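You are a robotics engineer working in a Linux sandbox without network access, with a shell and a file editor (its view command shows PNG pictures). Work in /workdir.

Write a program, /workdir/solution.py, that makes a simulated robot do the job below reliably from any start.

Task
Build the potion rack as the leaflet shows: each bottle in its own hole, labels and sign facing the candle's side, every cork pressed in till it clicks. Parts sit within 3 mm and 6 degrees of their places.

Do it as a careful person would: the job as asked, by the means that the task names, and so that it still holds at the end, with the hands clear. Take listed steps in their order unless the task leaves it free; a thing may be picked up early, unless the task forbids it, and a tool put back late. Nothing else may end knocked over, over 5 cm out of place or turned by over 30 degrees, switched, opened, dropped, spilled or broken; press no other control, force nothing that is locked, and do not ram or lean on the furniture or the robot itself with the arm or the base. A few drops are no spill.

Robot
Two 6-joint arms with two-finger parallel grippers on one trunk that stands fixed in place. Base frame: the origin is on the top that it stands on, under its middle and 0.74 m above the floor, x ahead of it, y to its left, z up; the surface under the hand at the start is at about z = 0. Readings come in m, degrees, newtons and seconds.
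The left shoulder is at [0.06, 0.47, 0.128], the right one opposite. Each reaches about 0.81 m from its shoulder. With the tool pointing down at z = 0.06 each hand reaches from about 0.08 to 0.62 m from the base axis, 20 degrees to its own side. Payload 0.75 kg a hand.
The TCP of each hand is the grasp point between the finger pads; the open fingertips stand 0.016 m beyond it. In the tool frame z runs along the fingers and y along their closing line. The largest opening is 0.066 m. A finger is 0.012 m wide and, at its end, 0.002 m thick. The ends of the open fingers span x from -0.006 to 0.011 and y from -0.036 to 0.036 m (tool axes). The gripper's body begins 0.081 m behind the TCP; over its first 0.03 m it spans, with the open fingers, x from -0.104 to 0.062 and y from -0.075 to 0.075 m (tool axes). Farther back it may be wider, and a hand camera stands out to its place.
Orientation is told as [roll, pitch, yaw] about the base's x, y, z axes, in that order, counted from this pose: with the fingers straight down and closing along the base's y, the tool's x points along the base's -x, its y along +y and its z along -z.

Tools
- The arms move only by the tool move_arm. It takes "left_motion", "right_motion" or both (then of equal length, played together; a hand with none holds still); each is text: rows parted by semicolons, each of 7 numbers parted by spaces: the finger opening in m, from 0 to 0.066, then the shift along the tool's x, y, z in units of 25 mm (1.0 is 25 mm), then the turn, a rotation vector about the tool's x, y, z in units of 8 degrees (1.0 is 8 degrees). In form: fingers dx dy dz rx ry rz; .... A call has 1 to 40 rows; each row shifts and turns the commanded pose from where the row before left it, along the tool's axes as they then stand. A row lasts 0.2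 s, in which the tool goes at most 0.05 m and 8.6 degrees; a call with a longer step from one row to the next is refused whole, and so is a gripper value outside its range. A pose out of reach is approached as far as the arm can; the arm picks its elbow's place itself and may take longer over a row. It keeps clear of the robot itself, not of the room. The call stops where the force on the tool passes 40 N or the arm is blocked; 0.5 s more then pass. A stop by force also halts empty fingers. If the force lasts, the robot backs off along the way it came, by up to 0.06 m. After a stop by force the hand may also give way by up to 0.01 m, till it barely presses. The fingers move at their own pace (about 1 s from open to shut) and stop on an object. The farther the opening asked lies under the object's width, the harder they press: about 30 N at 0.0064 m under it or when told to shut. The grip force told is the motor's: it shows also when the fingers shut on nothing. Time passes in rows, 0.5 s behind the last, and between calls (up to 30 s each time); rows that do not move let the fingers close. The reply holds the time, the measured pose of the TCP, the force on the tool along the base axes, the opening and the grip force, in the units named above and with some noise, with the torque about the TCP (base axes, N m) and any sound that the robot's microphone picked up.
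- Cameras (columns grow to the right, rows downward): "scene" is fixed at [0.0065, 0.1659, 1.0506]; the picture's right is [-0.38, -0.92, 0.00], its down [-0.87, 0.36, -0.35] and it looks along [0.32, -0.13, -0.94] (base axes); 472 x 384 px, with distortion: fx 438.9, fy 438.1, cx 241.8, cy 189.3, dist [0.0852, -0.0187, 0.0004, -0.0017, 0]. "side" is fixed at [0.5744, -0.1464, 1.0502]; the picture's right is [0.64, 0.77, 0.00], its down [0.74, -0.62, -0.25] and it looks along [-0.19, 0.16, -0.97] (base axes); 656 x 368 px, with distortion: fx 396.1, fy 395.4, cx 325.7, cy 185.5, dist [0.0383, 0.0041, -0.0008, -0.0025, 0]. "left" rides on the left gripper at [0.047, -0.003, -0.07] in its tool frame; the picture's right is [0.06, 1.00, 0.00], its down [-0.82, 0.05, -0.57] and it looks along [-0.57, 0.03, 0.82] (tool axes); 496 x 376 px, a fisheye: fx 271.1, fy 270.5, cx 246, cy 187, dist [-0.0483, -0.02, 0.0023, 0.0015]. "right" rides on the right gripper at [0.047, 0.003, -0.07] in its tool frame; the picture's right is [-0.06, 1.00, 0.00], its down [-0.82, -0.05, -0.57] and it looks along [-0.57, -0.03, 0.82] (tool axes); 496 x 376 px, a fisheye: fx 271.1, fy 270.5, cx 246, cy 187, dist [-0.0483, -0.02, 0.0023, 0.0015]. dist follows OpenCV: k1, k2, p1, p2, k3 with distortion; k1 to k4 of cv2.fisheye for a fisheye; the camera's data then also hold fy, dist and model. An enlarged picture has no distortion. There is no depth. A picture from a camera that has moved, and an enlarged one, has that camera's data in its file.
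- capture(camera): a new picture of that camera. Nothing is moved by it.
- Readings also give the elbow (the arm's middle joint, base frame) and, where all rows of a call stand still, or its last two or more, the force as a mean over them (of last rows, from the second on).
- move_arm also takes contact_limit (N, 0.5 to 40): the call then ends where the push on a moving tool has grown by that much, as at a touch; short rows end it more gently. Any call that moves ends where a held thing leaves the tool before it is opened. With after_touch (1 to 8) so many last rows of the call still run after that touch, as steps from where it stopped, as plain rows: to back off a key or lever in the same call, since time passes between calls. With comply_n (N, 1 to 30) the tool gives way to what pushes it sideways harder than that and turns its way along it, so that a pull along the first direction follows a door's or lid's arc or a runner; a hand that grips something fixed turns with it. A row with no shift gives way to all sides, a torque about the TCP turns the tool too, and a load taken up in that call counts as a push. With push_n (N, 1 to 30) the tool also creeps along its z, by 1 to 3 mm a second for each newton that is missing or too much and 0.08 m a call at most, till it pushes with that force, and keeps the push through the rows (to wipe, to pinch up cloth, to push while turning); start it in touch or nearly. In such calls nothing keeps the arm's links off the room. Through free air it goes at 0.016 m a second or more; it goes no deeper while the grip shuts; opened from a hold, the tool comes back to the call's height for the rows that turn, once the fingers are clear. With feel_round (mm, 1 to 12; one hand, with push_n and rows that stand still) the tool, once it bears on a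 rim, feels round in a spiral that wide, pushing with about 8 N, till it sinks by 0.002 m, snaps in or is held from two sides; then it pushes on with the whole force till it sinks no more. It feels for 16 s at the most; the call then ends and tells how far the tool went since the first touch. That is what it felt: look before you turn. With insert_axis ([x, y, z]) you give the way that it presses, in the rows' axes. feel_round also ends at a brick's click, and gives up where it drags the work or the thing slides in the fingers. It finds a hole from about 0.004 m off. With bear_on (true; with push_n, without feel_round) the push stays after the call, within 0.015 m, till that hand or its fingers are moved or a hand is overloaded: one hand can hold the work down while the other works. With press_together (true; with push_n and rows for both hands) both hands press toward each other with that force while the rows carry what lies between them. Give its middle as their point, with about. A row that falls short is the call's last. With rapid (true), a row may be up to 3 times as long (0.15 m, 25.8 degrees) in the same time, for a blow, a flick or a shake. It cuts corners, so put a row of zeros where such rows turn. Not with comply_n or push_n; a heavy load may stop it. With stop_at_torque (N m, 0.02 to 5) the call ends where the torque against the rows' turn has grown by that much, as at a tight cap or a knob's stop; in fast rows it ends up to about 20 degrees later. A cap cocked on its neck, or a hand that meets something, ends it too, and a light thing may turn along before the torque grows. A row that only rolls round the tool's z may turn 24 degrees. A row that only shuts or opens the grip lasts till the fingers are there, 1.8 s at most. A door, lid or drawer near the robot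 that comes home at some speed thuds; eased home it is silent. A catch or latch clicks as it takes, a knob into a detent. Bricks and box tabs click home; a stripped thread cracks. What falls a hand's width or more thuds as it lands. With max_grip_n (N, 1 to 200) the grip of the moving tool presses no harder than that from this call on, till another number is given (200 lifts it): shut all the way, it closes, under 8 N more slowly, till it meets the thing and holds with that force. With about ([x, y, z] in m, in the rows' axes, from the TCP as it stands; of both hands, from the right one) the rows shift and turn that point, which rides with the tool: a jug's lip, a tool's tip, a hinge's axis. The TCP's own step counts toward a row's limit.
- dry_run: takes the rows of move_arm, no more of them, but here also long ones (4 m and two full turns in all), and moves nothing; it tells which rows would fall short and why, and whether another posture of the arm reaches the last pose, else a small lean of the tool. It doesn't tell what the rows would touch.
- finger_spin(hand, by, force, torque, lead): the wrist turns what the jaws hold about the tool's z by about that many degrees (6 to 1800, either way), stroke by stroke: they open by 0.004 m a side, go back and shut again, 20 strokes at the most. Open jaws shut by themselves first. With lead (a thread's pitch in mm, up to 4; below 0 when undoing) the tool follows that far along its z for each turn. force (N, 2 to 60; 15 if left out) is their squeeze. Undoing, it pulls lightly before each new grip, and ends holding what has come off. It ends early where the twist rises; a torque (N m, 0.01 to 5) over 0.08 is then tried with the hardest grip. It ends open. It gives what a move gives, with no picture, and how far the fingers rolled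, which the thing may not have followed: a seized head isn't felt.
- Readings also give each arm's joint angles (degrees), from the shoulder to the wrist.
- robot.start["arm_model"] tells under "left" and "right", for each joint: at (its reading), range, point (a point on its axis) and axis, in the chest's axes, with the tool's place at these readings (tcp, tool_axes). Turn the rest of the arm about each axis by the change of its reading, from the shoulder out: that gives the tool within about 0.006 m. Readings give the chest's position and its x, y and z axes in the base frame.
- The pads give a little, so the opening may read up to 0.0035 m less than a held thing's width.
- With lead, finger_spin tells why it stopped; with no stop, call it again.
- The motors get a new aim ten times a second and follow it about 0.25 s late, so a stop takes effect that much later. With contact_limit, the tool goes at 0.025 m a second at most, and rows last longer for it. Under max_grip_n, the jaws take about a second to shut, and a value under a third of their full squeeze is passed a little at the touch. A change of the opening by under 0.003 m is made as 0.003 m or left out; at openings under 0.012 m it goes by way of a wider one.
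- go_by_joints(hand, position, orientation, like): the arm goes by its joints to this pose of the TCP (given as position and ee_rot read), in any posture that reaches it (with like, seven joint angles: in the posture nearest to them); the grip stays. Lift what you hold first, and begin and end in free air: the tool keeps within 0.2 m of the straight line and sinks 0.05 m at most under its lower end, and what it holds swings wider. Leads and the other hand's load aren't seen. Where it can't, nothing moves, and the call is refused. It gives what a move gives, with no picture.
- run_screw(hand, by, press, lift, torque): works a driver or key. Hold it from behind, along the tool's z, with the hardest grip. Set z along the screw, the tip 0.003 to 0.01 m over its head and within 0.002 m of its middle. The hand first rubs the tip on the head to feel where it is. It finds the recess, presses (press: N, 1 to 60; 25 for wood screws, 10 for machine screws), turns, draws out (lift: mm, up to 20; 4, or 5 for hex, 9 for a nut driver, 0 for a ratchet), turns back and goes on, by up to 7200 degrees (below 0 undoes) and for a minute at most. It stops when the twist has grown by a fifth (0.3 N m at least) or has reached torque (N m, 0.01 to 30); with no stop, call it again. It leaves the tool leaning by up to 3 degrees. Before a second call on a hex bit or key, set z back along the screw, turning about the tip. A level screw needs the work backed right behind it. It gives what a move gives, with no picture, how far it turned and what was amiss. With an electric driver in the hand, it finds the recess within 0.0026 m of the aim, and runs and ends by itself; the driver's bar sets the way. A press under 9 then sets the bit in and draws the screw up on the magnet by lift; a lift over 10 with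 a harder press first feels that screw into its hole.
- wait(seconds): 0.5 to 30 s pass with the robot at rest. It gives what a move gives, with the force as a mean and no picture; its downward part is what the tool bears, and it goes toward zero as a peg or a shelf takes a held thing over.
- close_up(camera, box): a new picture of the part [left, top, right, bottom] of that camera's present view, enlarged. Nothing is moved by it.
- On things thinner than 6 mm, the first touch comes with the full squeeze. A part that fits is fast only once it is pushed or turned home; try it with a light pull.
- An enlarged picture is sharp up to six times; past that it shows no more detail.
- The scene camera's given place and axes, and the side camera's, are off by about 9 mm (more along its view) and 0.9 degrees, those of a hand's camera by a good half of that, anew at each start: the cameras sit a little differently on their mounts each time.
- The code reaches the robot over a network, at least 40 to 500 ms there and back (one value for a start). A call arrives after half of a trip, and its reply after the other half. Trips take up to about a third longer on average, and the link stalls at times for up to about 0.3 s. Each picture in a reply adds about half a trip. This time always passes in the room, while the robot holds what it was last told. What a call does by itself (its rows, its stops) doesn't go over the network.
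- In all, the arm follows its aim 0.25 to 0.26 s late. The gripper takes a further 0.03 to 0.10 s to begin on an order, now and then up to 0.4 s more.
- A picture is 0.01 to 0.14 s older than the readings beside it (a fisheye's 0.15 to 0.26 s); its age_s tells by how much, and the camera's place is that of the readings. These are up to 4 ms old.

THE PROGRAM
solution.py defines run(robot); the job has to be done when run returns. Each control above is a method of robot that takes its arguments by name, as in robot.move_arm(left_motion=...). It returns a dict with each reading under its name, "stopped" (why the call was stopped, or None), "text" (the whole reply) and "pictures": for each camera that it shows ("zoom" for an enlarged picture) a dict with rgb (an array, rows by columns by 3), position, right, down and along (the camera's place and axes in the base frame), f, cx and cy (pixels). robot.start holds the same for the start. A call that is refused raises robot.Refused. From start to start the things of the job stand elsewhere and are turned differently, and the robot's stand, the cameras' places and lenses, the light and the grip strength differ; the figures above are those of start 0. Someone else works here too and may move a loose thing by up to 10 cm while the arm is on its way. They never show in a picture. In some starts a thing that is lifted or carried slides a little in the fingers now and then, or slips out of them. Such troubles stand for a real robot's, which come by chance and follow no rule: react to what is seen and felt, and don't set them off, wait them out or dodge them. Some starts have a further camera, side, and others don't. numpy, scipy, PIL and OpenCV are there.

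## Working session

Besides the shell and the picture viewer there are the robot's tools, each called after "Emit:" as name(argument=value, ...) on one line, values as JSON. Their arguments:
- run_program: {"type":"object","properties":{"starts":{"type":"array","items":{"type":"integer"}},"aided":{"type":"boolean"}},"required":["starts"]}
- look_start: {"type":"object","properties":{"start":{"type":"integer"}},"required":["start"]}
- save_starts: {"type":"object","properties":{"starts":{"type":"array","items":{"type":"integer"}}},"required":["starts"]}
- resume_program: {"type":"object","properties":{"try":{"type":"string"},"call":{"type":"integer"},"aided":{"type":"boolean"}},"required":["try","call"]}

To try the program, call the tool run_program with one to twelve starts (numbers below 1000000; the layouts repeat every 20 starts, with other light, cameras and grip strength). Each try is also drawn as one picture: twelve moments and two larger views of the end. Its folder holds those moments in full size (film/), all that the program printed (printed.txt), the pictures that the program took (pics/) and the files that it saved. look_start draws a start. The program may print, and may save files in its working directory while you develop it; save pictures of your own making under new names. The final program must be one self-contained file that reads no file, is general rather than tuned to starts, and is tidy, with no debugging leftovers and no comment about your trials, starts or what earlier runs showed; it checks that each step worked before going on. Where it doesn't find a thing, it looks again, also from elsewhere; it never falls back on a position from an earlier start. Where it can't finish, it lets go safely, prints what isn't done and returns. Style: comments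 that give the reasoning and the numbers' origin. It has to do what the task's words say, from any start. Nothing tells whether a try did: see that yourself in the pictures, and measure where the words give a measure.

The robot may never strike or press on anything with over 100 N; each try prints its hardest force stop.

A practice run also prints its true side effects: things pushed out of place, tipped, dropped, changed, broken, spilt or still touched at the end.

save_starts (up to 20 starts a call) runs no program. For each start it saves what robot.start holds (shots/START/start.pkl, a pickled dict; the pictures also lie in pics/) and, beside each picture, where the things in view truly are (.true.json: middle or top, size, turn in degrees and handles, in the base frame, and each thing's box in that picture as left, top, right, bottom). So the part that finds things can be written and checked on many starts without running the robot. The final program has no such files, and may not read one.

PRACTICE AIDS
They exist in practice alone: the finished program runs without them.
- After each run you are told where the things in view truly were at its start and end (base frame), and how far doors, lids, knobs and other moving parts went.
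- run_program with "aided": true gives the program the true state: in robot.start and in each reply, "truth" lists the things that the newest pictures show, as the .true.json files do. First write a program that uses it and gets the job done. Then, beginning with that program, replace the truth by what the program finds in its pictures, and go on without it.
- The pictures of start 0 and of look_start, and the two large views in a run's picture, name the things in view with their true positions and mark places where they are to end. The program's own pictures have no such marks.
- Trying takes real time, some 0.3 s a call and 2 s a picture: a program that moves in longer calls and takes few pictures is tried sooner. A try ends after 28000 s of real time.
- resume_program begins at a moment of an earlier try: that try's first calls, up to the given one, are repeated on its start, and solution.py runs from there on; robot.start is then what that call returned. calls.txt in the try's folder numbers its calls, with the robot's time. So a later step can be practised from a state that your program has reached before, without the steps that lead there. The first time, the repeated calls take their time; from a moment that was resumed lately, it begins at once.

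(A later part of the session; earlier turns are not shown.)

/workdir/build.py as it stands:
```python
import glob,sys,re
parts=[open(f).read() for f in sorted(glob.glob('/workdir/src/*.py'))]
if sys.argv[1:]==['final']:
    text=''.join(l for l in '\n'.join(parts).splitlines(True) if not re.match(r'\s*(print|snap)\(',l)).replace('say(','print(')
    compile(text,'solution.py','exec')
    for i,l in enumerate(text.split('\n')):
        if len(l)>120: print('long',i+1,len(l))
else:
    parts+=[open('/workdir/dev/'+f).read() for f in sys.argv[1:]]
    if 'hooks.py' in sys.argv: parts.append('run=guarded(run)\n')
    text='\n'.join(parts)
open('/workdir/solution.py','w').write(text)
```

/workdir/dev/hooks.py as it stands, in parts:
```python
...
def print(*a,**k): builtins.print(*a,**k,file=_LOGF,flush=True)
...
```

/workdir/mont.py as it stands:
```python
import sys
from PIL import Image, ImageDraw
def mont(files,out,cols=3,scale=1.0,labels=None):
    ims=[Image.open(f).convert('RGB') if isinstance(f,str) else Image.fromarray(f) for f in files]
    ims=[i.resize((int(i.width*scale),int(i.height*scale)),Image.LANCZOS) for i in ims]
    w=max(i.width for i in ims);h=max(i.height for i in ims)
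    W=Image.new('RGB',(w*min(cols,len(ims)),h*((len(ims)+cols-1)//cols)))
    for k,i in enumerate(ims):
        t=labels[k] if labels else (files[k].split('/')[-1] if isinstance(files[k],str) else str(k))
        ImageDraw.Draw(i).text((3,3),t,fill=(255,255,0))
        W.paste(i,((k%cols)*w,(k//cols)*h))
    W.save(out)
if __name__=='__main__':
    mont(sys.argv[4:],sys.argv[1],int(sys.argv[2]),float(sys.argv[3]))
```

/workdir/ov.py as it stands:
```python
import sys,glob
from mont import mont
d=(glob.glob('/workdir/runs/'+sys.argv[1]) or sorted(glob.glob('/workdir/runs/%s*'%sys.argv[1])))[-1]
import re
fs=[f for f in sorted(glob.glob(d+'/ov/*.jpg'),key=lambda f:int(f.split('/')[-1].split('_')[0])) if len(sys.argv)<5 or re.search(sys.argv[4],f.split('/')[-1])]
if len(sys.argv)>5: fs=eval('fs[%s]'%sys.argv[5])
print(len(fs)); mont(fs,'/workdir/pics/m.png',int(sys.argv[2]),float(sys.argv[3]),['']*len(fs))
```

```bash
cd /workdir && cat src/75_hands.py; cat dev/hooks.py
```

```text
# ------------------------------------------------------------------ measuring what is held and where it goes

def pictures_of(arm, points, margin):
    """One enlarged picture of the points, or one of each end if they spread far along the rack."""
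    y = points[:, 1] - points[:, 1].mean()
    groups = [points[y < -0.04], points[y > 0.04]] if np.ptp(y) > 0.18 else [points]
    return [arm.look(group, margin) for group in groups]


def witnessed(bench, arm, points, margin):
    """The other hand's pictures of the points if it is watching, posed as this arm reckons."""
    other = bench.other(arm)
    views = [] if other.witnessing is None else pictures_of(other, points, margin + 0.006)
    for view in views:
        view.T = other.witnessing @ view.T
    return views


def post_witness(bench, arm, rack):
    """A flat part shows only its edge to the hand that holds it, so the other hand looks at its face. The rack, as
    this arm sees it, ties the two cameras together."""
    other = bench.other(arm)
    if other.witnessing is None:
        vantage = bench.vantage(apply(arm.T @ arm.hold, EZ * 0.015), 0.3, (40, 50, 60), lambda sight: 8 * abs(sight @ arm.T[:3, 1]))
        if vantage is None:
            return
        bench.stand_at(vantage)
    other.witnessing = rack @ inv(find_rack(bench, other))


def squared(hold, grasp):
    """A part's pose in the tool frame, once the flat pads have drawn it to their middle and turned it to face them."""
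    G = hold @ grasp.T @ shift(*PINCH)
    return pose(turn(np.cross(G[:3, 1], EY)) @ G[:3, :3], G[:3, 3] * (1, 0, 1)) @ inv(G) @ hold


def measure_hold(bench, arm, views=None):
    """Find how the part sits in the fingers. Mostly it has stayed as it was or slid down a little; between the pads it
    can also swivel, but hardly turn otherwise."""
    part, points = arm.held, apply(arm.T @ arm.hold, arm.held.shape.points)
    views = witnessed(bench, arm, points, 0.008) + (views or pictures_of(arm, points, 0.008))
    if not arm.grips(arm.grasp.width):
        raise Failure("the " + part.name + " has left the fingers")
    T, pinch, screens = arm.T @ squared(arm.hold, arm.grasp), arm.T @ shift(*PINCH), bench.screens(views, part)
    rolls = (0, -3, 3, -6, 6) if part.kind is SHELF_KIND else (0,)      # the pads touch only its 4 mm edges
    cov = about(spread([0.25 + max(rolls) / 5, 1, 0.2], [0.8, 0.3, 0.8]), pinch, T) + spread(0, [0, 0, 2])
    fit = max((Fit(part.shape, pinch @ pose(rot("x", roll)) @ inv(pinch) @ T, cov, views, screens, widest=8)
               for roll in rolls), key=lambda fit: fit.score)
    if fit.support < 0.85:
        slid = [pinch @ pose(rot("y", lean), EZ * z * MM) @ inv(pinch) @ T
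                for lean in (0, -6, 6, -14, 14, -25, 25) for z in (0, -4, 4, -8, 8, -13, 13)]
        other = locate(part.shape, T, about(spread([0.25, 3, 0.2], [2, 0.3, 2]), pinch, T), views, screens, slid, 5)
        if other.score > fit.score + 0.08 and other.length_found() > fit.length_found():
            fit = other
    snap(fit, 'hold ' + part.name)
    print('   hold', part.name, round(fit.support, 2), round(fit.score, 2), fmt(gap(inv(arm.T) @ fit.T, inv(arm.T) @ T)), arm.opening)
    arm.hold = inv(arm.T) @ fit.T
    return fit.score


def find_rack(bench, arm, views=()):
    """The plinth's pose as this arm sees it now, from all that has been built on it."""
    placed, rack = [p for p in bench.parts if p.placed], Shape().add(PLINTH)
    for p in placed:
        rack.add(p.shape, p.place)
    views = [arm.look(apply(bench.plinth, rack.done().points), 0.01), *views]
    screens = bench.screens(views, *placed)
    fit = locate(rack, bench.plinth, spread([0.15, 0.15, 0.35], 1.5), views, screens)
    if fit.support < 0.6:
        fit = max(fit, locate(rack, bench.plinth, spread([0.15, 0.15, 3], [10, 6, 1.5]), views, screens), key=lambda f: f.score)
    snap(fit, 'rack')
    print('   rack', arm.side, round(fit.support, 2), fmt(gap(fit.T, bench.plinth)))
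    if fit.support < 0.4:
        raise Failure("the rack is not to be seen")
    # The parts have a few mm of play, so the plinth alone has the last word.
    plinth = Fit(PLINTH, fit.T, spread([0.1, 0.1, 0.3], [1.5, 1.5, 0.3]), views, screens + [(p.shape, fit.T @ p.place) for p in placed], widest=6)
    print('   plinth', round(plinth.support, 2), fmt(gap(plinth.T, fit.T))[2:])
    if plinth.support <= 0.8:
        return fit.T
    bench.follow(plinth.T)
    return plinth.T


def sight_place(bench, arm, witness):
    """Measure the hold, and the held part's place as this arm sees it now. Also tells by how much the parts that
    take it have shifted its mouth, since they have some play."""
    part = arm.held
    foot = apply(raised(bench.place_of(part), part.kind.entry), part.shape.points[part.shape.points[:, 2] < 0.012])
    views = pictures_of(arm, np.r_[apply(arm.T @ arm.hold, part.shape.points), foot], 0.015)
    rack, offsets = find_rack(bench, arm, views), []
    if witness:
        post_witness(bench, arm, rack)
        views = pictures_of(arm, np.r_[apply(arm.T @ arm.hold, part.shape.points), foot], 0.015)
    measure_hold(bench, arm, views)
    views = views + witnessed(bench, arm, foot, 0.02) * bool(part.hosts)
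    for host in part.hosts:
        T, mouth = rack @ host.place, EZ * (part.place[2, 3] + part.kind.entry - host.place[2, 3])
        play = spread([1.2 if host.kind is END_KIND else 0.3, 0.4, 0.5], [0.8, 1.0, 0.3])
        fit = locate(host.shape, T, play, views, bench.screens(views, host))
        offsets += [apply(fit.T, mouth) - apply(T, mouth)] * bool(fit.support > 0.55)
        snap(fit, 'host ' + host.name)
        print('   host', host.name, round(fit.support, 2), (1000 * (apply(fit.T, mouth) - apply(T, mouth))).round(2))
    return rack @ part.place, shift(*np.mean(offsets or [np.zeros(3)], axis=0))


def measure_placed(bench, arm, part):
    """Measure a part that should be in its place; gives its pose as this arm sees it."""
    points = apply(bench.place_of(part), part.shape.points)
    views = pictures_of(arm, points, 0.015)
    rack = find_rack(bench, arm, views)
    views, T = witnessed(bench, arm, points, 0.01) + views, rack @ part.place
    fit = locate(part.shape, T, spread(1.5, 1.5), views, bench.screens(views, part))
    off = apply(fit.T, part.shape.middle) - apply(T, part.shape.middle)
    snap(fit, 'check ' + part.name)
    print('   CHECK', part.name, round(fit.support, 2), round(fit.score, 2), fmt(gap(fit.T, T))[:3], (off * 1000).round(1))
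    if fit.score < 0.45 or fit.count < 25:
        raise Failure("the " + part.name + " is not to be seen in its place")
    part.T = bench.plinth @ inv(rack) @ fit.T
    return fit.T


def check_placed(bench, part, arm=None):
    """Measure a part in its place, first from where a hand is. It counts as missing only when it isn't seen from
    two other sides either."""
    top, sights = apply(bench.place_of(part), EZ * part.shape.points[:, 2].max()), []
    for _ in range(3):
        with contextlib.suppress(Failure):
            if arm is None:
                vantage = bench.vantage(top, 0.2 + part.shape.radius, (30, 42, 54), lambda sight: (
                    2 * sight[0] - crowded(sight, sights)), part, *part.hosts)
                if vantage is None:
                    break
                sights.append(vantage[2])
                arm = bench.stand_at(vantage)[0]
            return measure_placed(bench, arm, part)
        arm = None
    part.lose()
    raise Failure("the " + part.name + " is not in its place")


def turned_by(bench, part):
    """How many degrees a part is off the way in which it is to stand."""
    off = inv(bench.place_of(part)) @ part.T
    return tilt_of(off) if part.kind.round else degrees_between(off, np.eye(4))


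def accept(bench, part):
    """Count a part as placed if it is within about two thirds of the 3 mm and 6 degrees allowed."""
    off = np.linalg.norm(part.middle - apply(bench.place_of(part), part.shape.middle))
    if off < 2.2 * MM and turned_by(bench, part) < 4 and part.kind is not CORK_KIND:
        part.T, part.placed = bench.place_of(part), True


# ------------------------------------------------------------------ picking up and setting down

WRIGGLES = [pose(rot("z", 2)), shift(y=2 * MM), shift(x=2 * MM), pose(rot("x", 2)), pose(rot("z", 4))]


def is_engaged(bench, part):
    """Whether a part's foot is already in what takes it."""
    off = (inv(bench.place_of(part)) @ part.T)[:3, 3]
    return math.hypot(*off[:2]) < 4 * MM and off[2] < part.kind.entry - 2 * MM and turned_by(bench, part) < 20


def pick(bench, move, part):
    arm, grasp = move.arm, move.grasp
    part.T, back = move.start.T, standoff(part, grasp)
    arm.grip = move.start.opening
    bench.travel(arm, part.T @ grasp.T @ shift(z=-back))
    refind(bench, arm, part)
    if distance_between(part.T, move.start.T) > 6 * MM or degrees_between(part.T, move.start.T) > 8:
        raise Failure("the " + part.name + " has moved")
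    T = part.T @ grasp.T
    must(arm.move(T @ shift(z=0.012 - back)))
    stopped = arm.move(T, 0.008)
    print('   at grasp', fmt(gap(arm.T, T)), end='')
    if not stopped and distance_between(arm.T, T) < 7 * MM:
        arm.steer(PINCH, apply(T, PINCH), 1.2 * MM, 1.2 * MM)
    print(fmt(gap(arm.T, T)))
    if distance_between(arm.T, T) < 4 * MM:
        arm.fingers(0)
    if not arm.grips(grasp.width) or arm.grip > 0:
        print('   missed', arm.opening)
        let_go(arm, move.start.opening, back)
        raise Failure("the fingers missed the " + part.name)
    arm.held, arm.grasp, arm.hold, arm.regrip = part, grasp, squared(inv(arm.T) @ part.T, grasp), False
    if not is_engaged(bench, part):
        hold = arm.hold
        must(arm.move(raised(arm.T, 0.035), 0.008))
        if measure_hold(bench, arm) < 0.5:      # it hangs askew, or something has come along with it
            arm.hold = hold
            lower(arm, hold, part.T, 2 * MM)
            let_go(arm, move.start.opening, back)
            raise Failure("the " + part.name + " is not held as it should be")
        part.T = arm.T @ arm.hold


def let_go(arm, opening, back):
    arm.fingers(opening)
    if arm.held:
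        arm.held.T, arm.held = arm.T @ arm.hold, None
    must(arm.move(arm.T @ shift(z=-back), 0.008))


def lower(arm, hold, T, depth):
    """Line what is held (hold is its pose in the tool frame) up over a pose, then lower it by the shoulder alone,
    which keeps it on a known arc. Tells how far below the pose it got."""
    q = arm.joints_for(T @ inv(hold)) + (0, 1.2, 0, 0, 0, 0)
    must(arm.drive([arm.q + (q - arm.q) * t for t in (0.25, 0.5, 0.75, 1)]))
    arm.line_up(hold[:3, 3], T[:3, 3], 0.4 * MM, 2.5 * MM)
    return sink(arm, hold, T, depth)


def sink(arm, hold, T, depth):
    """Go on down till it is that deep or bears on something. The arm yields about 1 mm a newton, so stopping when
    it lags by 5 mm keeps the touch light."""
    tip = hold[:3, 3]
    print('      sink', end=' ')
    lever = np.linalg.norm(arm.levers(tip, arm.q)[:, 1])
    while True:
        print(fmt(gap(arm.T @ hold, T))[3:].round(1), end=' ')
        lag, sunk = arm.q[1] + arm.trail[0, 1] - arm.backward(arm.aim)[1], T[2, 3] - apply(arm.T, tip)[2]
        if sunk > depth or lag * lever > 5 * MM:
            print(arm.force)
            return sunk
        must(arm.push_joints([0, -3 * MM / lever, 0, 0, 0, 0], 2))


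def wriggle(arm, step):
    pivot, aim = shift(*apply(arm.aim, arm.hold[:3, 3])), arm.aim
    aside = pivot @ step @ inv(pivot) @ aim
    print('      wriggle')
    must(arm.play([aside, aside, blend(aim, aside, -1), blend(aim, aside, -1), aim]))


def try_mouth(arm, mouth):
    """How deep the held part goes into the mouth of its place. If it is caught a little way in, it is wriggled,
    since pulling it out would lift what it is caught in; but not one that would only turn in the fingers."""
    depth = 4.5 * MM
    sunk = lower(arm, arm.hold, mouth, depth)
    for step in WRIGGLES * (not arm.held.kind.round and arm.held.kind is not SHELF_KIND):
        if 0.9 * MM < sunk < depth:
            wriggle(arm, step)
            sunk = sink(arm, arm.hold, mouth, depth)
    return sunk


def hover(arm, mouth):
    must(arm.move(raised(arm.T, mouth[2, 3] + HOVER - (arm.T @ arm.hold)[2, 3]), 0.006))


def thread(bench, arm, turned):
    """Get the held part into the mouth of its place; gives the place and the mouth's shift as this arm sees them.
    The arm strays by about as much as the parts have play, so it may take some light tries."""
    part, planned = arm.held, arm.hold
    foot = part.shape.points[part.shape.points[:, 2] < 0.5 * MM]
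    for again in range(2 if part.kind.round else 4):
        place, aside = sight_place(bench, arm, part.kind.flat or again and part.kind is not SHELF_KIND)
        if degrees_between(squared(arm.hold, arm.grasp), squared(planned, arm.grasp)) > 6 or distance_between(arm.hold, planned) > 8 * MM:
            raise Failure("the " + part.name + " has shifted in the fingers")
        mouth = raised(aside @ place @ turned, part.kind.entry)
        for y in np.array([0, -0.6, 0.6]) * MM:
            if try_mouth(arm, shift(y=y) @ mouth) > 2.8 * MM:
                clear = measure_hold(bench, arm) > 0.6 or part.kind is not SHELF_KIND
                print('   in', fmt(gap(arm.T @ arm.hold, mouth)))
                if clear and apply(arm.T @ arm.hold, foot)[:, 2].max() < mouth[2, 3] - 2.5 * MM:
                    return place, aside
                break
        hover(arm, mouth)
        if degrees_between(arm.hold, squared(arm.hold, arm.grasp)) > 2:
            # Caught at one end, the shelf has rolled in the fingers. Set down beside its slots, it rolls back.
            print('   LEVEL')
            arm.hold = squared(arm.hold, arm.grasp)
            lower(arm, arm.hold, shift(y=3.5 * MM) @ mouth, 4.5 * MM)
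            hover(arm, mouth)
    arm.regrip = True
    raise Failure("the " + part.name + " does not go in")


def seat(arm, goal):
    """Take a threaded part down to its place, in stretches short enough to keep the push light if it jams."""
    wriggles = list(WRIGGLES)
    for T in line(arm.T, goal @ inv(arm.hold), 0.015, 90):
        must(arm.move(T, 0.005, free=False))
        while arm.T[2, 3] - T[2, 3] > 4 * MM and wriggles:
            wriggle(arm, wriggles.pop(0))
        if arm.T[2, 3] - T[2, 3] > 4 * MM:
            raise Failure("the " + arm.held.name + " jams")
    print('   down', fmt(gap(arm.T @ arm.hold, goal)), arm.force)
    arm.steer(PINCH, apply(goal @ inv(arm.hold), PINCH), 0.8 * MM, 2 * MM)
    print('   down', fmt(gap(arm.T @ arm.hold, goal)), arm.force)


def set_in(bench, move):
    arm, part = move.arm, move.arm.held
    turned = inv(bench.place_of(part)) @ move.end.T
    if is_engaged(bench, part):
        place, aside = sight_place(bench, arm, part.kind.flat)
    else:
        bench.travel(arm, raised(move.end.T, part.kind.entry + HOVER) @ inv(arm.hold))
        place, aside = thread(bench, arm, turned)
    seat(arm, (aside @ place if part.kind is CORK_KIND else place) @ turned)      # the others draw their hosts along
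    let_go(arm, move.end.opening, standoff(part, move.grasp))
    check_placed(bench, part, arm)
    accept(bench, part)
    if not part.placed and not is_plugged(bench, part):
        raise Failure("the " + part.name + " does not sit in its place")


def is_plugged(bench, part):
    """Whether a part is a cork that stands straight in its bottle's neck. Unpressed, it stands 1.2 mm proud."""
    return part.kind is CORK_KIND and is_engaged(bench, part) and tilt_of(part.T) < 8 and (
        part.T[2, 3] < bench.place_of(part)[2, 3] + 3.5 * MM)


def press_home(bench, part):
    """Press a cork in with the shut fingertips till it clicks, which takes about 20 N. Held by its sides, it would
    slide in the fingers."""
    top, obstacles, options = part.T @ shift(z=CORK.points[:, 2].max()), bench.obstacles(None, part), []
    for arm, yaw, lean in itertools.product(bench.arms, range(0, 360, 15), LEANS[:5]):
        R = rot("zy", yaw, lean) @ DOWN
        T = pose(R, top[:3, 3] - R @ TIPS)
        cost = arm.strain(T) + arm.strain(raised(T, 0.05)) + abs(lean) / 8 + distance_between(T, arm.T)
        if cost < math.inf:
            options.append((cost + degrees_between(T, arm.T) / 300 + 9 * ramp(obstacles.hand(T, 0), 8 * MM, 0), arm, T))
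    _, arm, T = min(options, key=lambda option: option[0])
    print('press', arm.side, round(_, 2), round(180 - tilt_of(T)))
    arm.grip = 0.035
    bench.travel(arm, raised(T, 0.045))
    try:
        top = shift(*apply(measure_placed(bench, arm, part), EZ * CORK.points[:, 2].max()))
    except Failure:
        arm.shunned.append(T)
        check_placed(bench, part)
        raise
    if not is_plugged(bench, part):
        raise Failure("the " + part.name + " is not straight in the neck")
    arm.fingers(0)
    try:
        if lower(arm, pose(T[:3, :3].T, TIPS), top, 4 * MM) > 4 * MM:
            raise Failure("the fingertips missed the " + part.name)
        for _ in range(16):
            print('      ', ((apply(arm.T, TIPS) - top[:3, 3]) * 1000).round(1), arm.force, (arm.backward(arm.aim) - arm.q).round(2))
            part.placed = "snap" in arm.reply.get("heard", "")
            if part.placed or arm.force[2] > 35:        # the robot stops by itself at 40 N
                break
            must(arm.bear_down(TIPS, top[:3, 3], 3))
    finally:
        arm.move(raised(arm.T, 0.045), 0.008)
    if not part.placed:
        arm.shunned.append(T)
        raise Failure("the " + part.name + " did not click")
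    part.T = bench.place_of(part)


def put_down(bench, move):
    arm, part = move.arm, move.arm.held
    bench.travel(arm, raised(move.end.T, HOVER) @ inv(arm.hold))
    measure_hold(bench, arm)
    lower(arm, arm.hold, move.end.T, 4 * MM)
    let_go(arm, move.end.opening, standoff(part, move.grasp))
    part.T = move.end.T
    refind(bench, arm, part)
import pickle, os, time
np.set_printoptions(precision=3,suppress=True,linewidth=200)
import builtins
_LOGF=open('log.txt','w')
def print(*a,**k): builtins.print(*a,**k,file=_LOGF,flush=True)
def say(*a):
    if 'anew' in a[0]: return print('  FAIL',SPY[0].n,str(a[1])[:110])
    builtins.print(*a); print(*a)
def fmt(d): return np.r_[np.degrees(d[:3]),d[3:]*1000].round(2)
class Spy:
    def __init__(s,robot,n=0): s.r=robot; s.n=n; s.start=robot.start; s.Refused=robot.Refused; s.truth={}; s.last=robot.start; n,s.n=s.n,0; s.watch(robot.start); s.n=n
    def watch(s,r):
        if 'left_position' in r: s.tcp=[np.array(r[k+'_position']) for k in('left','right')]
        for t in r.get('truth') or []:
            if re.search('shirt|napkin|cloth|towel',t['name']) or 'centre' not in t: continue
            c=np.array(t['centre']); old=s.truth.setdefault(t['name'],[])
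            if min([np.linalg.norm(c-p) for p in s.__dict__.get('tcp',[])]+[9])<0.09 and c[2]>0.03: continue
            if not any(np.linalg.norm(c-o)<0.004 for o in old):
                old.append(c)
                if s.n>0: print('   [%d] TRUTH'%s.n,t['name'],(c*1000).round().tolist(),t['yaw'],t['tilt'])
    def __getattr__(s,name):
        def call(**k):
            if s.n>2000: raise RuntimeError('too many calls')
            r=getattr(s.r,name)(**k); s.n+=1; s.last=s.last if name=='dry_run' else r
            if name=='dry_run': print('   [%d] dry'%s.n,r['text'][:30],'no clear' in r['text']); return r
            s.watch(r)
            if r.get('stopped'): print('   [%d] STOP %s'%(s.n,r['stopped'][:150]))
            snd=[l for l in r['text'].split('\n') if not re.match(r'(clock|left|right|chest|[0-9.]+ times|taken)',l) and l.strip() and l!=r.get('stopped')]
            if snd: print('   [%d]'%s.n,str(snd)[:200])
            return r
        return call
SPY=[None]; FITS=[]
def draw(view,fits,label=''):
    im=np.clip(view.rgb,0,255).astype('u1').copy()
    for f in fits:
        k=0
        for o in f.outlines:
            if o.view is view:
                for p,ok in zip(view.project(apply(f.T,o.local)),f.found[k:k+len(o)]):
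                    cv2.circle(im,tuple((p*8).astype(int).tolist()),7,(0,255,0) if ok else (255,0,255),-1,cv2.LINE_AA,3)
            k+=len(o)
    cv2.putText(im,label,(4,16),0,.55,(255,255,0),1,cv2.LINE_AA)
    return im
def snap(fit,label,view=None):
    os.makedirs('ov',exist_ok=True); FITS.append(0)
    v=view or (fit.outlines[0].view if fit.outlines else None)
    if v is not None: cv2.imwrite('ov/%03d_%s.jpg'%(SPY[0].n,label.replace(' ','_')),draw(v,[fit] if fit else [],'%d %s %.2f'%(SPY[0].n,label,fit.support if fit else 0))[...,::-1])
def truth(name,near=None):
    tr=[t for t in (SPY[0].last.get('truth') or []) if name in t['name']]
    if near is not None: tr=sorted(tr,key=lambda t:np.linalg.norm(np.array(t['centre'])-near))[:1]
    return [(t['centre'],t['yaw'],t['tilt']) for t in tr]
def state_of(b):
    return dict(n=SPY[0].n,plinth=b.plinth,arms=[{k:(v.name if k=='held' and v is not None else tuple(v) if k=='grasp' and v is not None else v) for k,v in a.__dict__.items() if k not in('robot','calibration')} for a in b.arms],
        parts=[{k:v for k,v in p.__dict__.items() if k not in('kind','shape','hosts','place','turns')} for p in b.parts],extra=getattr(b,'extra',None))
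def checkpoint(b,name):
    pickle.dump(state_of(b),open('ck_%s.pkl'%name,'wb')); print('CHECKPOINT',name,'call',SPY[0].n)
def restore(robot,path):
    S=pickle.load(open(path,'rb')); SPY[0]=robot=Spy(robot,S['n']); b=Bench.__new__(Bench); b.lay_out(S['plinth']); b.arms=[]; b.extra=S['extra']
    for p,d in zip(b.parts,S['parts']): p.__dict__.update(d)
    for d in S['arms']:
        a=Arm.__new__(Arm); a.shunned=[]; a.regrip=False; a.__dict__.update(d); a.robot=robot; a.grasp=Grasp(*(d['grasp']+(False,))[:4]) if d.get('grasp') else None; a.held=([p for p in b.parts if p.name==d['held']]+[None])[0]; b.arms.append(a)
    return b
def part(b,name): return [p for p in b.parts if p.name==name][0]
def said(a): return ' | '.join(l for l in a.reply['text'].split('\n') if not re.match(r'(clock|left_|right_|chest)',l))[:300]
import re
_locate=locate; LOG=[]
def _name(s):
    for n,x in dict(PLINTH=PLINTH,SHELF=SHELF,END=END,SIGN=SIGN,CORK=CORK,CANDLE=CANDLE,BOARD=BOARD,BOTTLE=BOTTLE).items():
        if s is x: return n
    return s.__dict__
def locate(shape,guess,cov,views,others=(),starts=None,keep=3):
    f=_locate(shape,guess,cov,views,others,starts,keep)
    if not isinstance(_name(shape),str) and len(shape.edges)>2000 or shape is KIT: return f
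    os.makedirs('log',exist_ok=True); LOG.append(0); import sys
    pickle.dump(dict(n=SPY[0].n,by=sys._getframe(1).f_code.co_name,shape=_name(shape),guess=guess,cov=cov,views=[(v.picture,v.T,v.white,v.scale) for v in views],others=[(_name(s),T) for s,T in others],starts=starts,keep=keep,T=f.T,support=f.support),open('log/%04d_%03d.pkl'%(len(LOG),SPY[0].n),'wb'))
    return f

def profiled(f):
    def run(robot):
        import cProfile,pstats; p=cProfile.Profile()
        try: p.runcall(f,robot)
        finally: pstats.Stats(p,stream=open('prof.txt','w')).sort_stats('cumtime').print_stats(45)
    return run

def guarded(f):
    def run(robot):
        import traceback
        try: f(robot)
        except Exception as e:
            print(traceback.format_exc()); say('CRASH',repr(e)[:200],[(x.name,x.lineno) for x in traceback.extract_tb(e.__traceback__)[-4:]])
    return run

def verdict(b):
    if not SPY[0].start.get('truth'): return
    tr={}
    for cam in('scene','left','right'):
        for t in SPY[0].capture(camera=cam).get('truth') or []:
            if 'centre' in t: tr[t['name'],tuple(t['centre'])]=t
    pl=[t for t in tr.values() if 'plinth' in t['name']]
    P=pose(rot('z',pl[0]['yaw']+90),np.r_[pl[0]['centre'][:2],0.021]) if pl else b.plinth; out=[]; bad=0
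    for p in b.parts:
        c=apply(P@p.place,p.shape.middle); ts=[t for t in tr.values() if p.kind.name in t['name']]
        if not ts: out.append(p.name[:3]+' unseen'); continue
        t=min(ts,key=lambda t:np.linalg.norm(t['centre']-c)); d=np.linalg.norm(t['centre']-c)*1000; yaw=0 if p.kind.round else abs((t['yaw']+90+180)%360-180)
        bad+=d>3 or t['tilt']>6 or yaw>6
        out.append('%s %.1f/%d/%d'%(p.name[:3],d,t['tilt'],yaw))
    say('VERDICT','BAD' if bad else 'ok',SPY[0].n,round(time.process_time())); print(' '.join(out))

_play=Arm.play; _SERVO=open('servo.txt','w')
def _logged(self,aims,grip=None,**o):
    import sys
    q0,a0=self.q.copy(),self.backward(self.aim); r=_play(self,aims,grip,**o); f=sys._getframe(1)
    builtins.print(SPY[0].n,self.side,'/'.join(x.f_code.co_name for x in(f.f_back.f_back,f.f_back,f)),self.held.kind.name if self.held else '-',len(aims),*np.r_[q0,a0,self.q,self.backward(self.aim),self.force].round(3),file=_SERVO,flush=True)
    return r
Arm.play=_logged

def _after(f,g):
    def h(*a):
        r=f(*a); g(*a); return r
    return h
fit_part=_after(fit_part,lambda b,p:checkpoint(b,p.name.replace(' ','_')))
calibrate=_after(calibrate,lambda b:checkpoint(b,'calibrated'))
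allot_corks=_after(allot_corks,lambda b:checkpoint(b,'found'))
park=_after(park,verdict)
_run=run
def run(robot):
    SPY[0]=Spy(robot); _run(SPY[0])
```

```bash
cd /workdir && awk '$1>=499 && $1<=526' runs/070_start44/servo.txt | cut -c1-330; sed -n 253,275p runs/070_start44/log.txt | grep -v "stops so far" | cut -c1-250; python3 ov.py 070_start44 4 0.6 "4[89].*|5[0-4].*"
```

```text
499 right go/follow/drive bottle 42 -4.222 95.277 131.634 12.593 63.384 40.338 -4.655 97.117 130.615 12.277 64.636 40.334 -11.389 67.015 134.486 60.163 85.917 -156.078 -11.765 67.969 134.493 60.001 86.81 -155.349 1.5 0.3 2.2
502 right put_down/lower/drive bottle 5 -11.458 66.914 134.607 60.234 85.866 -156.285 -11.765 67.969 134.493 60.001 86.81 -155.349 -11.372 61.08 133.678 60.847 83.375 -161.639 -11.766 62.253 133.46 60.649 83.648 -161.335 -2.6 -0.6 1.1
503 right lower/line_up/push_joints bottle 1 -11.372 61.08 133.678 60.847 83.375 -161.639 -11.766 62.253 133.46 60.649 83.648 -161.335 -11.439 61.126 133.993 61.064 82.915 -162.218 -12.071 62.253 134.101 60.649 83.648 -161.335 3.4 0.3 -0.5
504 right lower/line_up/push_joints bottle 1 -11.439 61.126 133.993 61.064 82.915 -162.218 -12.071 62.253 134.101 60.649 83.648 -161.335 -11.632 61.041 134.477 61.057 82.96 -162.228 -12.376 62.253 134.796 60.649 83.648 -161.335 2.1 -0.3 -0.4
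505 right lower/line_up/push_joints bottle 1 -11.632 61.041 134.477 61.057 82.96 -162.228 -12.376 62.253 134.796 60.649 83.648 -161.335 -11.794 61.009 134.748 61.145 82.932 -162.36 -12.555 62.253 135.135 60.649 83.648 -161.335 1.6 0.3 1.6
506 right lower/line_up/push_joints bottle 1 -11.794 61.009 134.748 61.145 82.932 -162.36 -12.555 62.253 135.135 60.649 83.648 -161.335 -12.124 61.126 134.889 61.022 82.963 -162.348 -12.677 62.253 135.354 60.649 83.648 -161.335 2.6 0.6 1.3
507 right lower/line_up/push_joints bottle 1 -12.124 61.126 134.889 61.022 82.963 -162.348 -12.677 62.253 135.354 60.649 83.648 -161.335 -12.209 61.032 135.125 61.093 82.923 -162.535 -12.239 62.253 135.354 60.649 83.648 -161.335 1.4 -1.4 0.5
508 right lower/line_up/push_joints bottle 1 -12.209 61.032 135.125 61.093 82.923 -162.535 -12.239 62.253 135.354 60.649 83.648 -161.335 -12.141 60.855 135.168 60.884 82.928 -162.533 -12.05 62.253 135.354 60.649 83.648 -161.335 0.1 -0.2 1.6
509 right lower/line_up/push_joints bottle 1 -12.141 60.855 135.168 60.884 82.928 -162.533 -12.05 62.253 135.354 60.649 83.648 -161.335 -11.814 60.863 135.147 60.998 82.924 -162.441 -11.796 62.253 134.546 60.649 83.648 -161.335 -3.3 -0.5 1.8
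510 right lower/line_up/push_joints bottle 1 -11.814 60.863 135.147 60.998 82.924 -162.441 -11.796 62.253 134.546 60.649 83.648 -161.335 -11.658 60.786 134.825 61.09 82.906 -162.203 -11.796 62.253 134.194 60.649 83.648 -161.335 -3.4 0.3 -0.1
511 right lower/line_up/push_joints bottle 1 -11.658 60.786 134.825 61.09 82.906 -162.203 -11.796 62.253 134.194 60.649 83.648 -161.335 -11.643 60.77 134.768 61.101 82.916 -162.19 -12.065 62.253 134.576 60.649 83.648 -161.335 -2.7 0.3 0.8
512 right lower/line_up/push_joints bottle 1 -11.643 60.77 134.768 61.101 82.916 -162.19 -12.065 62.253 134.576 60.649 83.648 -161.335 -11.633 60.762 134.731 61.109 82.922 -162.188 -12.246 62.253 134.779 60.649 83.648 -161.335 -0.2 0.8 0.3
513 right lower/line_up/push_joints bottle 1 -11.633 60.762 134.731 61.109 82.922 -162.188 -12.246 62.253 134.779 60.649 83.648 -161.335 -11.908 60.749 134.67 61.044 82.919 -162.334 -12.439 62.253 134.975 60.649 83.648 -161.335 2.1 0.9 -0.1
514 right lower/line_up/push_joints bottle 1 -11.908 60.749 134.67 61.044 82.919 -162.334 -12.439 62.253 134.975 60.649 83.648 -161.335 -12.047 60.813 134.941 61.06 82.921 -162.545 -12.439 62.253 135.198 60.649 83.648 -161.335 2.5 -0.6 -1.1
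515 right lower/line_up/push_joints bottle 1 -12.047 60.813 134.941 61.06 82.921 -162.545 -12.439 62.253 135.198 60.649 83.648 -161.335 -11.916 60.741 134.971 60.994 82.932 -162.468 -12.164 62.253 135.262 60.649 83.648 -161.335 3.9 -1.4 -0.6
516 right lower/sink/push_joints bottle 2 -11.916 60.741 134.971 60.994 82.932 -162.468 -12.164 62.253 135.262 60.649 83.648 -161.335 -11.888 60.196 135.068 61.142 83.099 -162.375 -12.164 60.92 135.262 60.649 83.648 -161.335 1.8 0.2 7.1
517 right lower/sink/push_joints bottle 2 -11.888 60.196 135.068 61.142 83.099 -162.375 -12.164 60.92 135.262 60.649 83.648 -161.335 -12.112 59.357 135.144 61.583 83.51 -162.644 -12.164 59.98 135.262 60.649 83.648 -161.335 1.5 -2.8 13.7
518 right lower/sink/push_joints bottle 2 -12.112 59.357 135.144 61.583 83.51 -162.644 -12.164 59.98 135.262 60.649 83.648 -161.335 -12.085 58.682 135.09 61.803 83.853 -162.871 -12.164 59.045 135.262 60.649 83.648 -161.335 1.7 -2.2 19.6
519 right lower/sink/push_joints bottle 2 -12.085 58.682 135.09 61.803 83.853 -162.871 -12.164 59.045 135.262 60.649 83.648 -161.335 -12.187 57.945 135.074 62.031 84.268 -163.238 -12.164 58.11 135.262 60.649 83.648 -161.335 1.6 -1.2 23.8
520 right lower/sink/push_joints bottle 2 -12.187 57.945 135.074 62.031 84.268 -163.238 -12.164 58.11 135.262 60.649 83.648 -161.335 -12.297 57.14 135.061 62.257 84.733 -163.574 -12.164 57.174 135.262 60.649 83.648 -161.335 3.1 -2.5 28.1
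521 right lower/sink/push_joints bottle 2 -12.297 57.14 135.061 62.257 84.733 -163.574 -12.164 57.174 135.262 60.649 83.648 -161.335 -12.257 56.714 134.987 62.294 84.99 -163.554 -12.164 56.239 135.262 60.649 83.648 -161.335 2.5 -1.8 31.6
522 right lower/sink/push_joints bottle 2 -12.257 56.714 134.987 62.294 84.99 -163.554 -12.164 56.239 135.262 60.649 83.648 -161.335 -12.405 55.687 135.076 62.586 85.437 -163.759 -12.164 55.304 135.262 60.649 83.648 -161.335 2.4 -1.5 37.3
523 right lower/sink/push_joints bottle 2 -12.405 55.687 135.076 62.586 85.437 -163.759 -12.164 55.304 135.262 60.649 83.648 -161.335 -12.395 55.352 135.035 62.594 85.743 -163.787 -12.395 55.352 135.035 62.594 85.743 -163.787 0.2 -1.3 3.1
[0.2 0.6 1. ]    [534] TRUTH potion bottle [250.0, -273.0, 24.0] -164.0 89
[ 0.6  1.  -1. ] [-3.4 -1.7  5. ]
   flip 103 40
   pre blue bottle 0.99 0.92 216 [-0.3  -0.68  0.53  0.59  1.45 -1.21]
plan blue bottle inf [('right', [-0.0, -45.0], 1.8, 1.8, [249.0, -276.0, 8.0], 0), ('right', [-90.0, 0.0], 0.0, 0.0, [348.0, -136.0, 21.0], 0)]
   flip 88 33
   pre blue bottle 0.84 0.8 206 [ 0.51 -0.1  -0.11  0.89  0.8   0.15]
[ 0.06  0.06 -0.18  0.11 -0.19 -0.83]
28
```

```bash
cd /workdir && python3 - <<'E'
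import glob,numpy as np
F=[];A=[]
for f in glob.glob('runs/06[5-9]_*/servo.txt')+glob.glob('runs/070_*/servo.txt'):
    rows=[l.split() for l in open(f)]
    for i,r in enumerate(rows):
        fz=float(r[-1])
        if 'sink/push' in r[2]:
            last=i+1==len(rows) or 'sink/push' not in rows[i+1][2]
            first='sink/push' not in rows[i-1][2]
            F.append((fz,last,first,f,r[0],r[3]))
        if 'line_up' in r[2]: A.append(fz)
A=np.array(A);print('line_up',np.percentile(A,[0,1,50,99,100]))
for name,sel in (('first',[x for x in F if x[2]]),('last',[x for x in F if x[1]])):
    print(name,len(sel),np.percentile([x[0] for x in sel],[0,5,50,90,95,99,100]))
for x in sorted([x for x in F if x[1]],key=lambda x:-x[0])[:25]: print(x)
E
```

```text
line_up [-4.7   -3.9    0.1    5.676 38.5  ]
first 486 [-4.3   -1.9    1.     3.7    5.475  8.5   13.   ]
last 486 [-3.6   -1.5    2.3   11.7   13.875 19.06  20.8  ]
(20.8, True, False, 'runs/069_start39/servo.txt', '364', 'bottle')
(20.3, True, False, 'runs/069_start32/servo.txt', '397', 'bottle')
(20.1, True, False, 'runs/070_start42/servo.txt', '464', 'bottle')
(19.9, True, False, 'runs/069_start39/servo.txt', '1200', 'candle')
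(19.4, True, False, 'runs/070_start38/servo.txt', '390', 'shelf')
(19.0, True, False, 'runs/070_start49/servo.txt', '574', 'bottle')
(18.9, True, False, 'runs/069_start39/servo.txt', '1238', 'candle')
(18.1, True, False, 'runs/070_start44/servo.txt', '560', 'bottle')
(17.5, True, False, 'runs/069_start39/servo.txt', '1064', 'candle')
(17.2, True, False, 'runs/069_start34/servo.txt', '505', 'bottle')
(16.4, True, False, 'runs/069_start21/servo.txt', '689', 'bottle')
(15.8, True, False, 'runs/069_start45/servo.txt', '444', 'bottle')
(15.7, True, False, 'runs/070_start38/servo.txt', '431', 'shelf')
(15.6, True, False, 'runs/070_start32/servo.txt', '453', 'bottle')
(15.3, True, False, 'runs/069_start39/servo.txt', '448', 'bottle')
(15.1, True, False, 'runs/070_start46/servo.txt', '427', 'bottle')
(14.8, True, False, 'runs/069_start26/servo.txt', '494', 'bottle')
(14.7, True, False, 'runs/070_start44/servo.txt', '668', 'cork')
(14.6, True, False, 'runs/069_start39/servo.txt', '315', 'shelf')
(14.4, True, False, 'runs/069_start39/servo.txt', '780', '-')
(14.2, True, False, 'runs/069_start26/servo.txt', '463', 'bottle')
(14.2, True, False, 'runs/069_start39/servo.txt', '412', 'bottle')
(14.1, True, False, 'runs/069_start32/servo.txt', '175', 'end')
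(14.0, True, False, 'runs/070_start42/servo.txt', '328', 'bottle')
(13.9, True, False, 'runs/069_start34/servo.txt', '482', 'bottle')
```

```bash
cd /workdir && python3 - <<'E'
import glob,numpy as np
for f in sorted(glob.glob('runs/06[5-9]_*/servo.txt')+glob.glob('runs/070_*/servo.txt')):
    rows=[l.split() for l in open(f)]
    big=[(r[0],r[2].split('/',1)[0]+'/'+r[2].split('/')[1],r[3],r[-1]) for r in rows if np.linalg.norm([float(x) for x in r[-3:]])>22 and 'bear_down' not in r[2]]
    if big: print(f,len(big),big[:3],big[-1])
E
```

```text
runs/069_start32/servo.txt 13 [('514', 'lower/line_up', 'bottle', '23.7'), ('515', 'lower/line_up', 'bottle', '29.6'), ('516', 'lower/line_up', 'bottle', '26.6')] ('526', 'lower/line_up', 'bottle', '35.0')
runs/070_start44/servo.txt 4 [('519', 'lower/sink', 'bottle', '23.8'), ('520', 'lower/sink', 'bottle', '28.1'), ('521', 'lower/sink', 'bottle', '31.6')] ('522', 'lower/sink', 'bottle', '37.3')
```

```bash
cd /workdir && cp -r src src_070 && cat dev/ed.py && cat dev/e18.py && cp solution.py /tmp/dev070.py && python3 build.py final && awk 'length>120 {print FILENAME": "FNR": "$0}' solution.py; python3 -m pyflakes solution.py; python3 -c "import vulture" ; python3 build.py hooks.py
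```

```text
def sub(f,a,b,n=1):
    f='/workdir/'+f; s=open(f).read(); assert a in s,(f,a[:80]); open(f,'w').write(s.replace(a,b) if n==0 else s.replace(a,b,n))
def cut(f,a,b,new):
    """replace from marker a up to (not including) marker b (None = end)"""
    f='/workdir/'+f; s=open(f).read(); i=s.index(a); j=len(s) if b is None else s.index(b,i+1); open(f,'w').write(s[:i]+new+s[j:])
CK={}
def run(robot):
    s=int(os.getcwd().split('start')[-1]); b=restore(robot,'/workdir/runs/%s_start%d/ck_%s.pkl'%(CK[s][0],s,CK[s][1]))
    try:
        for p in b.parts:
            if not p.placed:
                fit_part(b,p)
                if p.name==CK[s][2]: break
    except Failure as e: say('Stopped',e)
    park(b)
long 279 123
long 301 121
long 445 122
long 672 123
long 723 123
long 825 129
long 1038 123
long 1065 121
long 1187 122
long 1374 125
long 1377 121
long 1431 121
long 1441 132
long 1446 132
long 1510 133
long 1526 124
long 1538 125
long 1620 121
long 1684 124
long 1772 132
long 1816 128
long 1820 146
long 1991 138
solution.py: 279:     s = Shape().pebble(body).lathe(11.3, 53.6, 8.8, 57, rims=(False, False)).lathe(8.8, 57, 8.8, 63.4, rims=(False, False))
solution.py: 301:     return [[np.c_[rect((x1 - x0) / 2, (y1 - y0) / 2, (x0 + x1) / 2, side * ((y0 + y1) / 2 + opening / MM / 2)), [z] * 4]
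solution.py: 445:         alike = [other for other in others if shape.tone and other[0].tone == shape.tone]    # no edge shows against these
solution.py: 672:         sag = [0, e[6] * upper + e[7] * fore + e[8] * along, e[9] * fore + e[10] * along, e[11] * across, e[12] * along, 0]
solution.py: 723:         self.note(self.robot.go_by_joints(hand=self.side, position=self.read[:3, 3].tolist(), orientation=angles.tolist()))
solution.py: 825:         K, dist = np.array([[lens["f"], 0, lens["cx"]], [0, lens["fy"], lens["cy"]], [0, 0, 1.0]]), np.array(lens["dist"], float)
solution.py: 1038:             asked = min(room + 0.25 * (distance_between(T, end) + degrees_between(T, end) * MM) for end, room in self.ends)
solution.py: 1065:             yield min(up, down, self.spare(sum(across, []))), [line(start, A, 0.02, 7), *across, line(B, goal, 0.015, 7)]
solution.py: 1187:         """The board isn't fixed: if the plinth is seen well off where it was, all that is on the board has slid along."""
solution.py: 1374: Hold = collections.namedtuple("Hold", "cost T opening")     # T is the part's pose, with the turn chosen if there are several
solution.py: 1377: MOVE_COST = 3.0         # as against the costs of a strained arm, a leaning tool or a tight fit, which reach about 3 each
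solution.py: 1431:         """A cost for something standing between the camera and the part, in the fingers or once they have drawn back."""
solution.py: 1441:     return 10 * ramp(HEMS.distance(apply(inv(bench.plinth), tips).reshape(-1, 3)), 5 * MM, -20 * MM).reshape(tips.shape[:-1]).max(0)
solution.py: 1446:     spots = apply(bench.plinth @ BOARD_AT, [(x, y, 0) for x in np.arange(-0.12, 0.1, 0.015) for y in np.arange(-0.27, 0.28, 0.015)])
solution.py: 1510:         chain = cheapest_chain(start, goal, between, lambda stand: may_finish(stand) and not (regrip and stand is start))[1] or chain
solution.py: 1526:         points = np.r_[points[view.depth(points) > 0.02], a[cut] + (b - a)[cut] * (to_a[cut] / (to_a - to_b)[cut])[:, None]]
solution.py: 1538:     xx, xy, yy = (cv2.GaussianBlur(np.sum(a * b, 2) * weight, (0, 0), 8 * per_mm) for a, b in ((gx, gx), (gx, gy), (gy, gy)))
solution.py: 1620:         if facing < 0.2 or not view.inside(pixels).all() or unseen(view, points[::4, ::6].reshape(-1, 3), screens).any():
solution.py: 1684:                         if kind in [part.kind for part in bench.missing()] and bench.is_vacant(apply(T, kind.shape.middle)):
solution.py: 1772:         vantage = bench.vantage(apply(arm.T @ arm.hold, EZ * 0.015), 0.3, (40, 50, 60), lambda sight: 8 * abs(sight @ arm.T[:3, 1]))
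solution.py: 1816:         fit = max(fit, locate(rack, bench.plinth, spread([0.15, 0.15, 3], [10, 6, 1.5]), views, screens), key=lambda f: f.score)
solution.py: 1820:     plinth = Fit(PLINTH, fit.T, spread([0.1, 0.1, 0.3], [1.5, 1.5, 0.3]), views, screens + [(p.shape, fit.T @ p.place) for p in placed], widest=6)
solution.py: 1991:         if degrees_between(squared(arm.hold, arm.grasp), squared(planned, arm.grasp)) > 6 or distance_between(arm.hold, planned) > 8 * MM:
python3.13: No module named pyflakes
Traceback (most recent call last):
  File "<string>", line 1, in <module>
    import vulture
ModuleNotFoundError: No module named 'vulture'
```

```bash
cd /workdir && grep -n "left the tool" -B6 -A14 runs/06*_start39/log.txt | cut -c1-260 | head -60; grep -l "left the tool" runs/*/log.txt runs/*/printed.txt
```

```text
runs/064_start39/log.txt-166-   CHECK green bottle 0.89 0.83 [-0.03 -0.38 -0.07] [-0.3 -0.3  0.3]
runs/064_start39/log.txt-167-CHECKPOINT green_bottle call 385
runs/064_start39/log.txt-168-plan purple bottle 3.2 [('right', [90.0, 0.0], 0.0, 0.2, [299.0, -40.0, 21.0], 0)]
runs/064_start39/log.txt-169-   [386] TRUTH potion bottle [296.0, 4.0, 54.0] -90.0 0
runs/064_start39/log.txt-170-   pre purple bottle 0.83 0.73 207 [-0.03  0.05  0.25 -0.1  -0.26 -0.06]
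runs/064_start39/log.txt-171-   at grasp [-0.08 -0.32 -0.    0.94 -0.47  0.25] 0 [-0.08 -0.32 -0.    0.94 -0.47  0.25]
runs/064_start39/log.txt:172:   [393] STOP stopped in row 6 (right hand): the held thing left the tool; the commanded pose is now the measured one
runs/064_start39/log.txt:173:  FAIL purple bottle 393 stopped in row 6 (right hand): the held thing left the tool; the commanded pose is now the measured 
runs/064_start39/log.txt-174-tile right [ 287. -213.   26.] 22 610
runs/064_start39/log.txt-175-   tone bottle [0.   0.76 0.01 0.   0.  ]
runs/064_start39/log.txt-176-   tone bottle [0.   0.89 0.   0.   0.  ]
runs/064_start39/log.txt-177-   inspect bottle purple 0.72 1.0 [ 296.1 -234.    40.9] 0
runs/064_start39/log.txt-178-   strokes 0.49 0.022
runs/064_start39/log.txt-179-   pre purple bottle 0.8 0.72 189 [-0.01  0.44  0.08 -0.7   0.16  0.47]
runs/064_start39/log.txt-180-   strokes 0.31 0.021
runs/064_start39/log.txt-181-   strokes 0.4 0.416
runs/064_start39/log.txt-182-plan purple bottle 3.49 [('right', [-90.0, 0.0], 0.3, 0.2, [299.0, -40.0, 21.0], 0)]
runs/064_start39/log.txt-183-   pre purple bottle 0.87 0.75 216 [-0.07 -0.56  0.27  0.38 -0.48 -0.25]
runs/064_start39/log.txt-184-   at grasp [ 0.36 -0.36  0.14 -0.2   1.04  2.54] 1 [ 0.22 -0.19  0.13 -0.4   0.63  0.73]
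runs/064_start39/log.txt-185-   hold purple bottle 0.83 0.78 [-0.05 -0.26  0.01 -0.53  0.01  0.31] 0.0288
runs/064_start39/log.txt-186-plan purple bottle 3.14 [('right', [-90.0, 0.0], 0.0, 0.1, [299.0, -40.0, 21.0], 0)]
runs/064_start39/log.txt-187-   rack right 0.92 [-0.03  0.11 -0.04 -1.16 -0.25 -1.07]
--
runs/069_start39/log.txt-151-plan green bottle 3.52 [('left', [90.0, 10.0], 0.2, 0.3, [299.0, 6.0, 21.0], 0)]
runs/069_start39/log.txt-152-   pre green bottle 0.88 0.77 220 [ 1.52 -0.96 -0.4   1.59  1.56  0.16]
runs/069_start39/log.txt-153-   at grasp [ 0.29 -0.14  0.23 -1.15  1.11 -1.32] 4 [-0.28 -0.17  0.28  0.02 -0.37 -0.13]
runs/069_start39/log.txt-154-   hold green bottle 0.82 0.72 [ 0.15 -0.79 -0.01 -0.16 -0.15 -0.64] 0.029
runs/069_start39/log.txt-155-plan green bottle 3.34 [('left', [90.0, 11.0], 0.0, 0.3, [299.0, 6.0, 21.0], 0)]
runs/069_start39/log.txt-156-   [382] TRUTH potion bottle [155.0, 159.0, 23.0] 172.0 90
runs/069_start39/log.txt:157:   [382] STOP stopped in row 6 (left hand): the held thing left the tool; the commanded pose is now the measured one
runs/069_start39/log.txt:158:  FAIL green bottle 382 stopped in row 6 (left hand): the held thing left the tool; the commanded pose is now the measured o
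runs/069_start39/log.txt-159-tile left [197. 207.  26.] 50 612
runs/069_start39/log.txt-160-   tone bottle [0.9 0.  0.  0.  0. ]
runs/069_start39/log.txt-161-   tone bottle [0.95 0.   0.   0.   0.  ]
runs/069_start39/log.txt-162-   inspect bottle green 0.88 1.0 [156.4 159.6  22.1] 90
runs/069_start39/log.txt-163-   strokes 0.83 0.011
runs/069_start39/log.txt-164-   pre green bottle 0.96 0.87 189 [ 0.29  0.31 -0.11 -0.49  0.09  0.45]
runs/069_start39/log.txt-165-   strokes 0.67 0.009
runs/069_start39/log.txt-166-   strokes 0.27 0.222
runs/069_start39/log.txt-167-   [394] dry every row is in reach False
runs/069_start39/log.txt-168-plan green bottle inf [('left', [90.0, -105.0], 0.2, 0.2, [178.0, 239.0, 23.0], 90), ('right', [-90.0, 38.0], 3.4, 1.3, [307.0, -303.0, 8.0], 0), ('right', [90.0, -10.0], 0.1, 0.5, [299.0, 6.0, 21.0], 0)]
runs/069_start39/log.txt-169-   pre green bottle 0.96 0.84 197 [-0.62  0.69  0.16  0.35  0.07 -0.69]
runs/069_start39/log.txt-170-   at grasp [-0.18 -0.11 -0.25  0.13 -0.06  0.75] 0 [-0.18 -0.11 -0.25  0.13 -0.06  0.75]
runs/069_start39/log.txt-171-   hold green bottle 0.98 0.9 [-0.07  0.31  0.    0.04 -0.04 -0.34] 0.0288
runs/069_start39/log.txt-172-   [404] dry every row is in reach False
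runs/040_start0/log.txt
runs/064_start39/log.txt
runs/069_start39/log.txt
runs/040_start0/printed.txt
```

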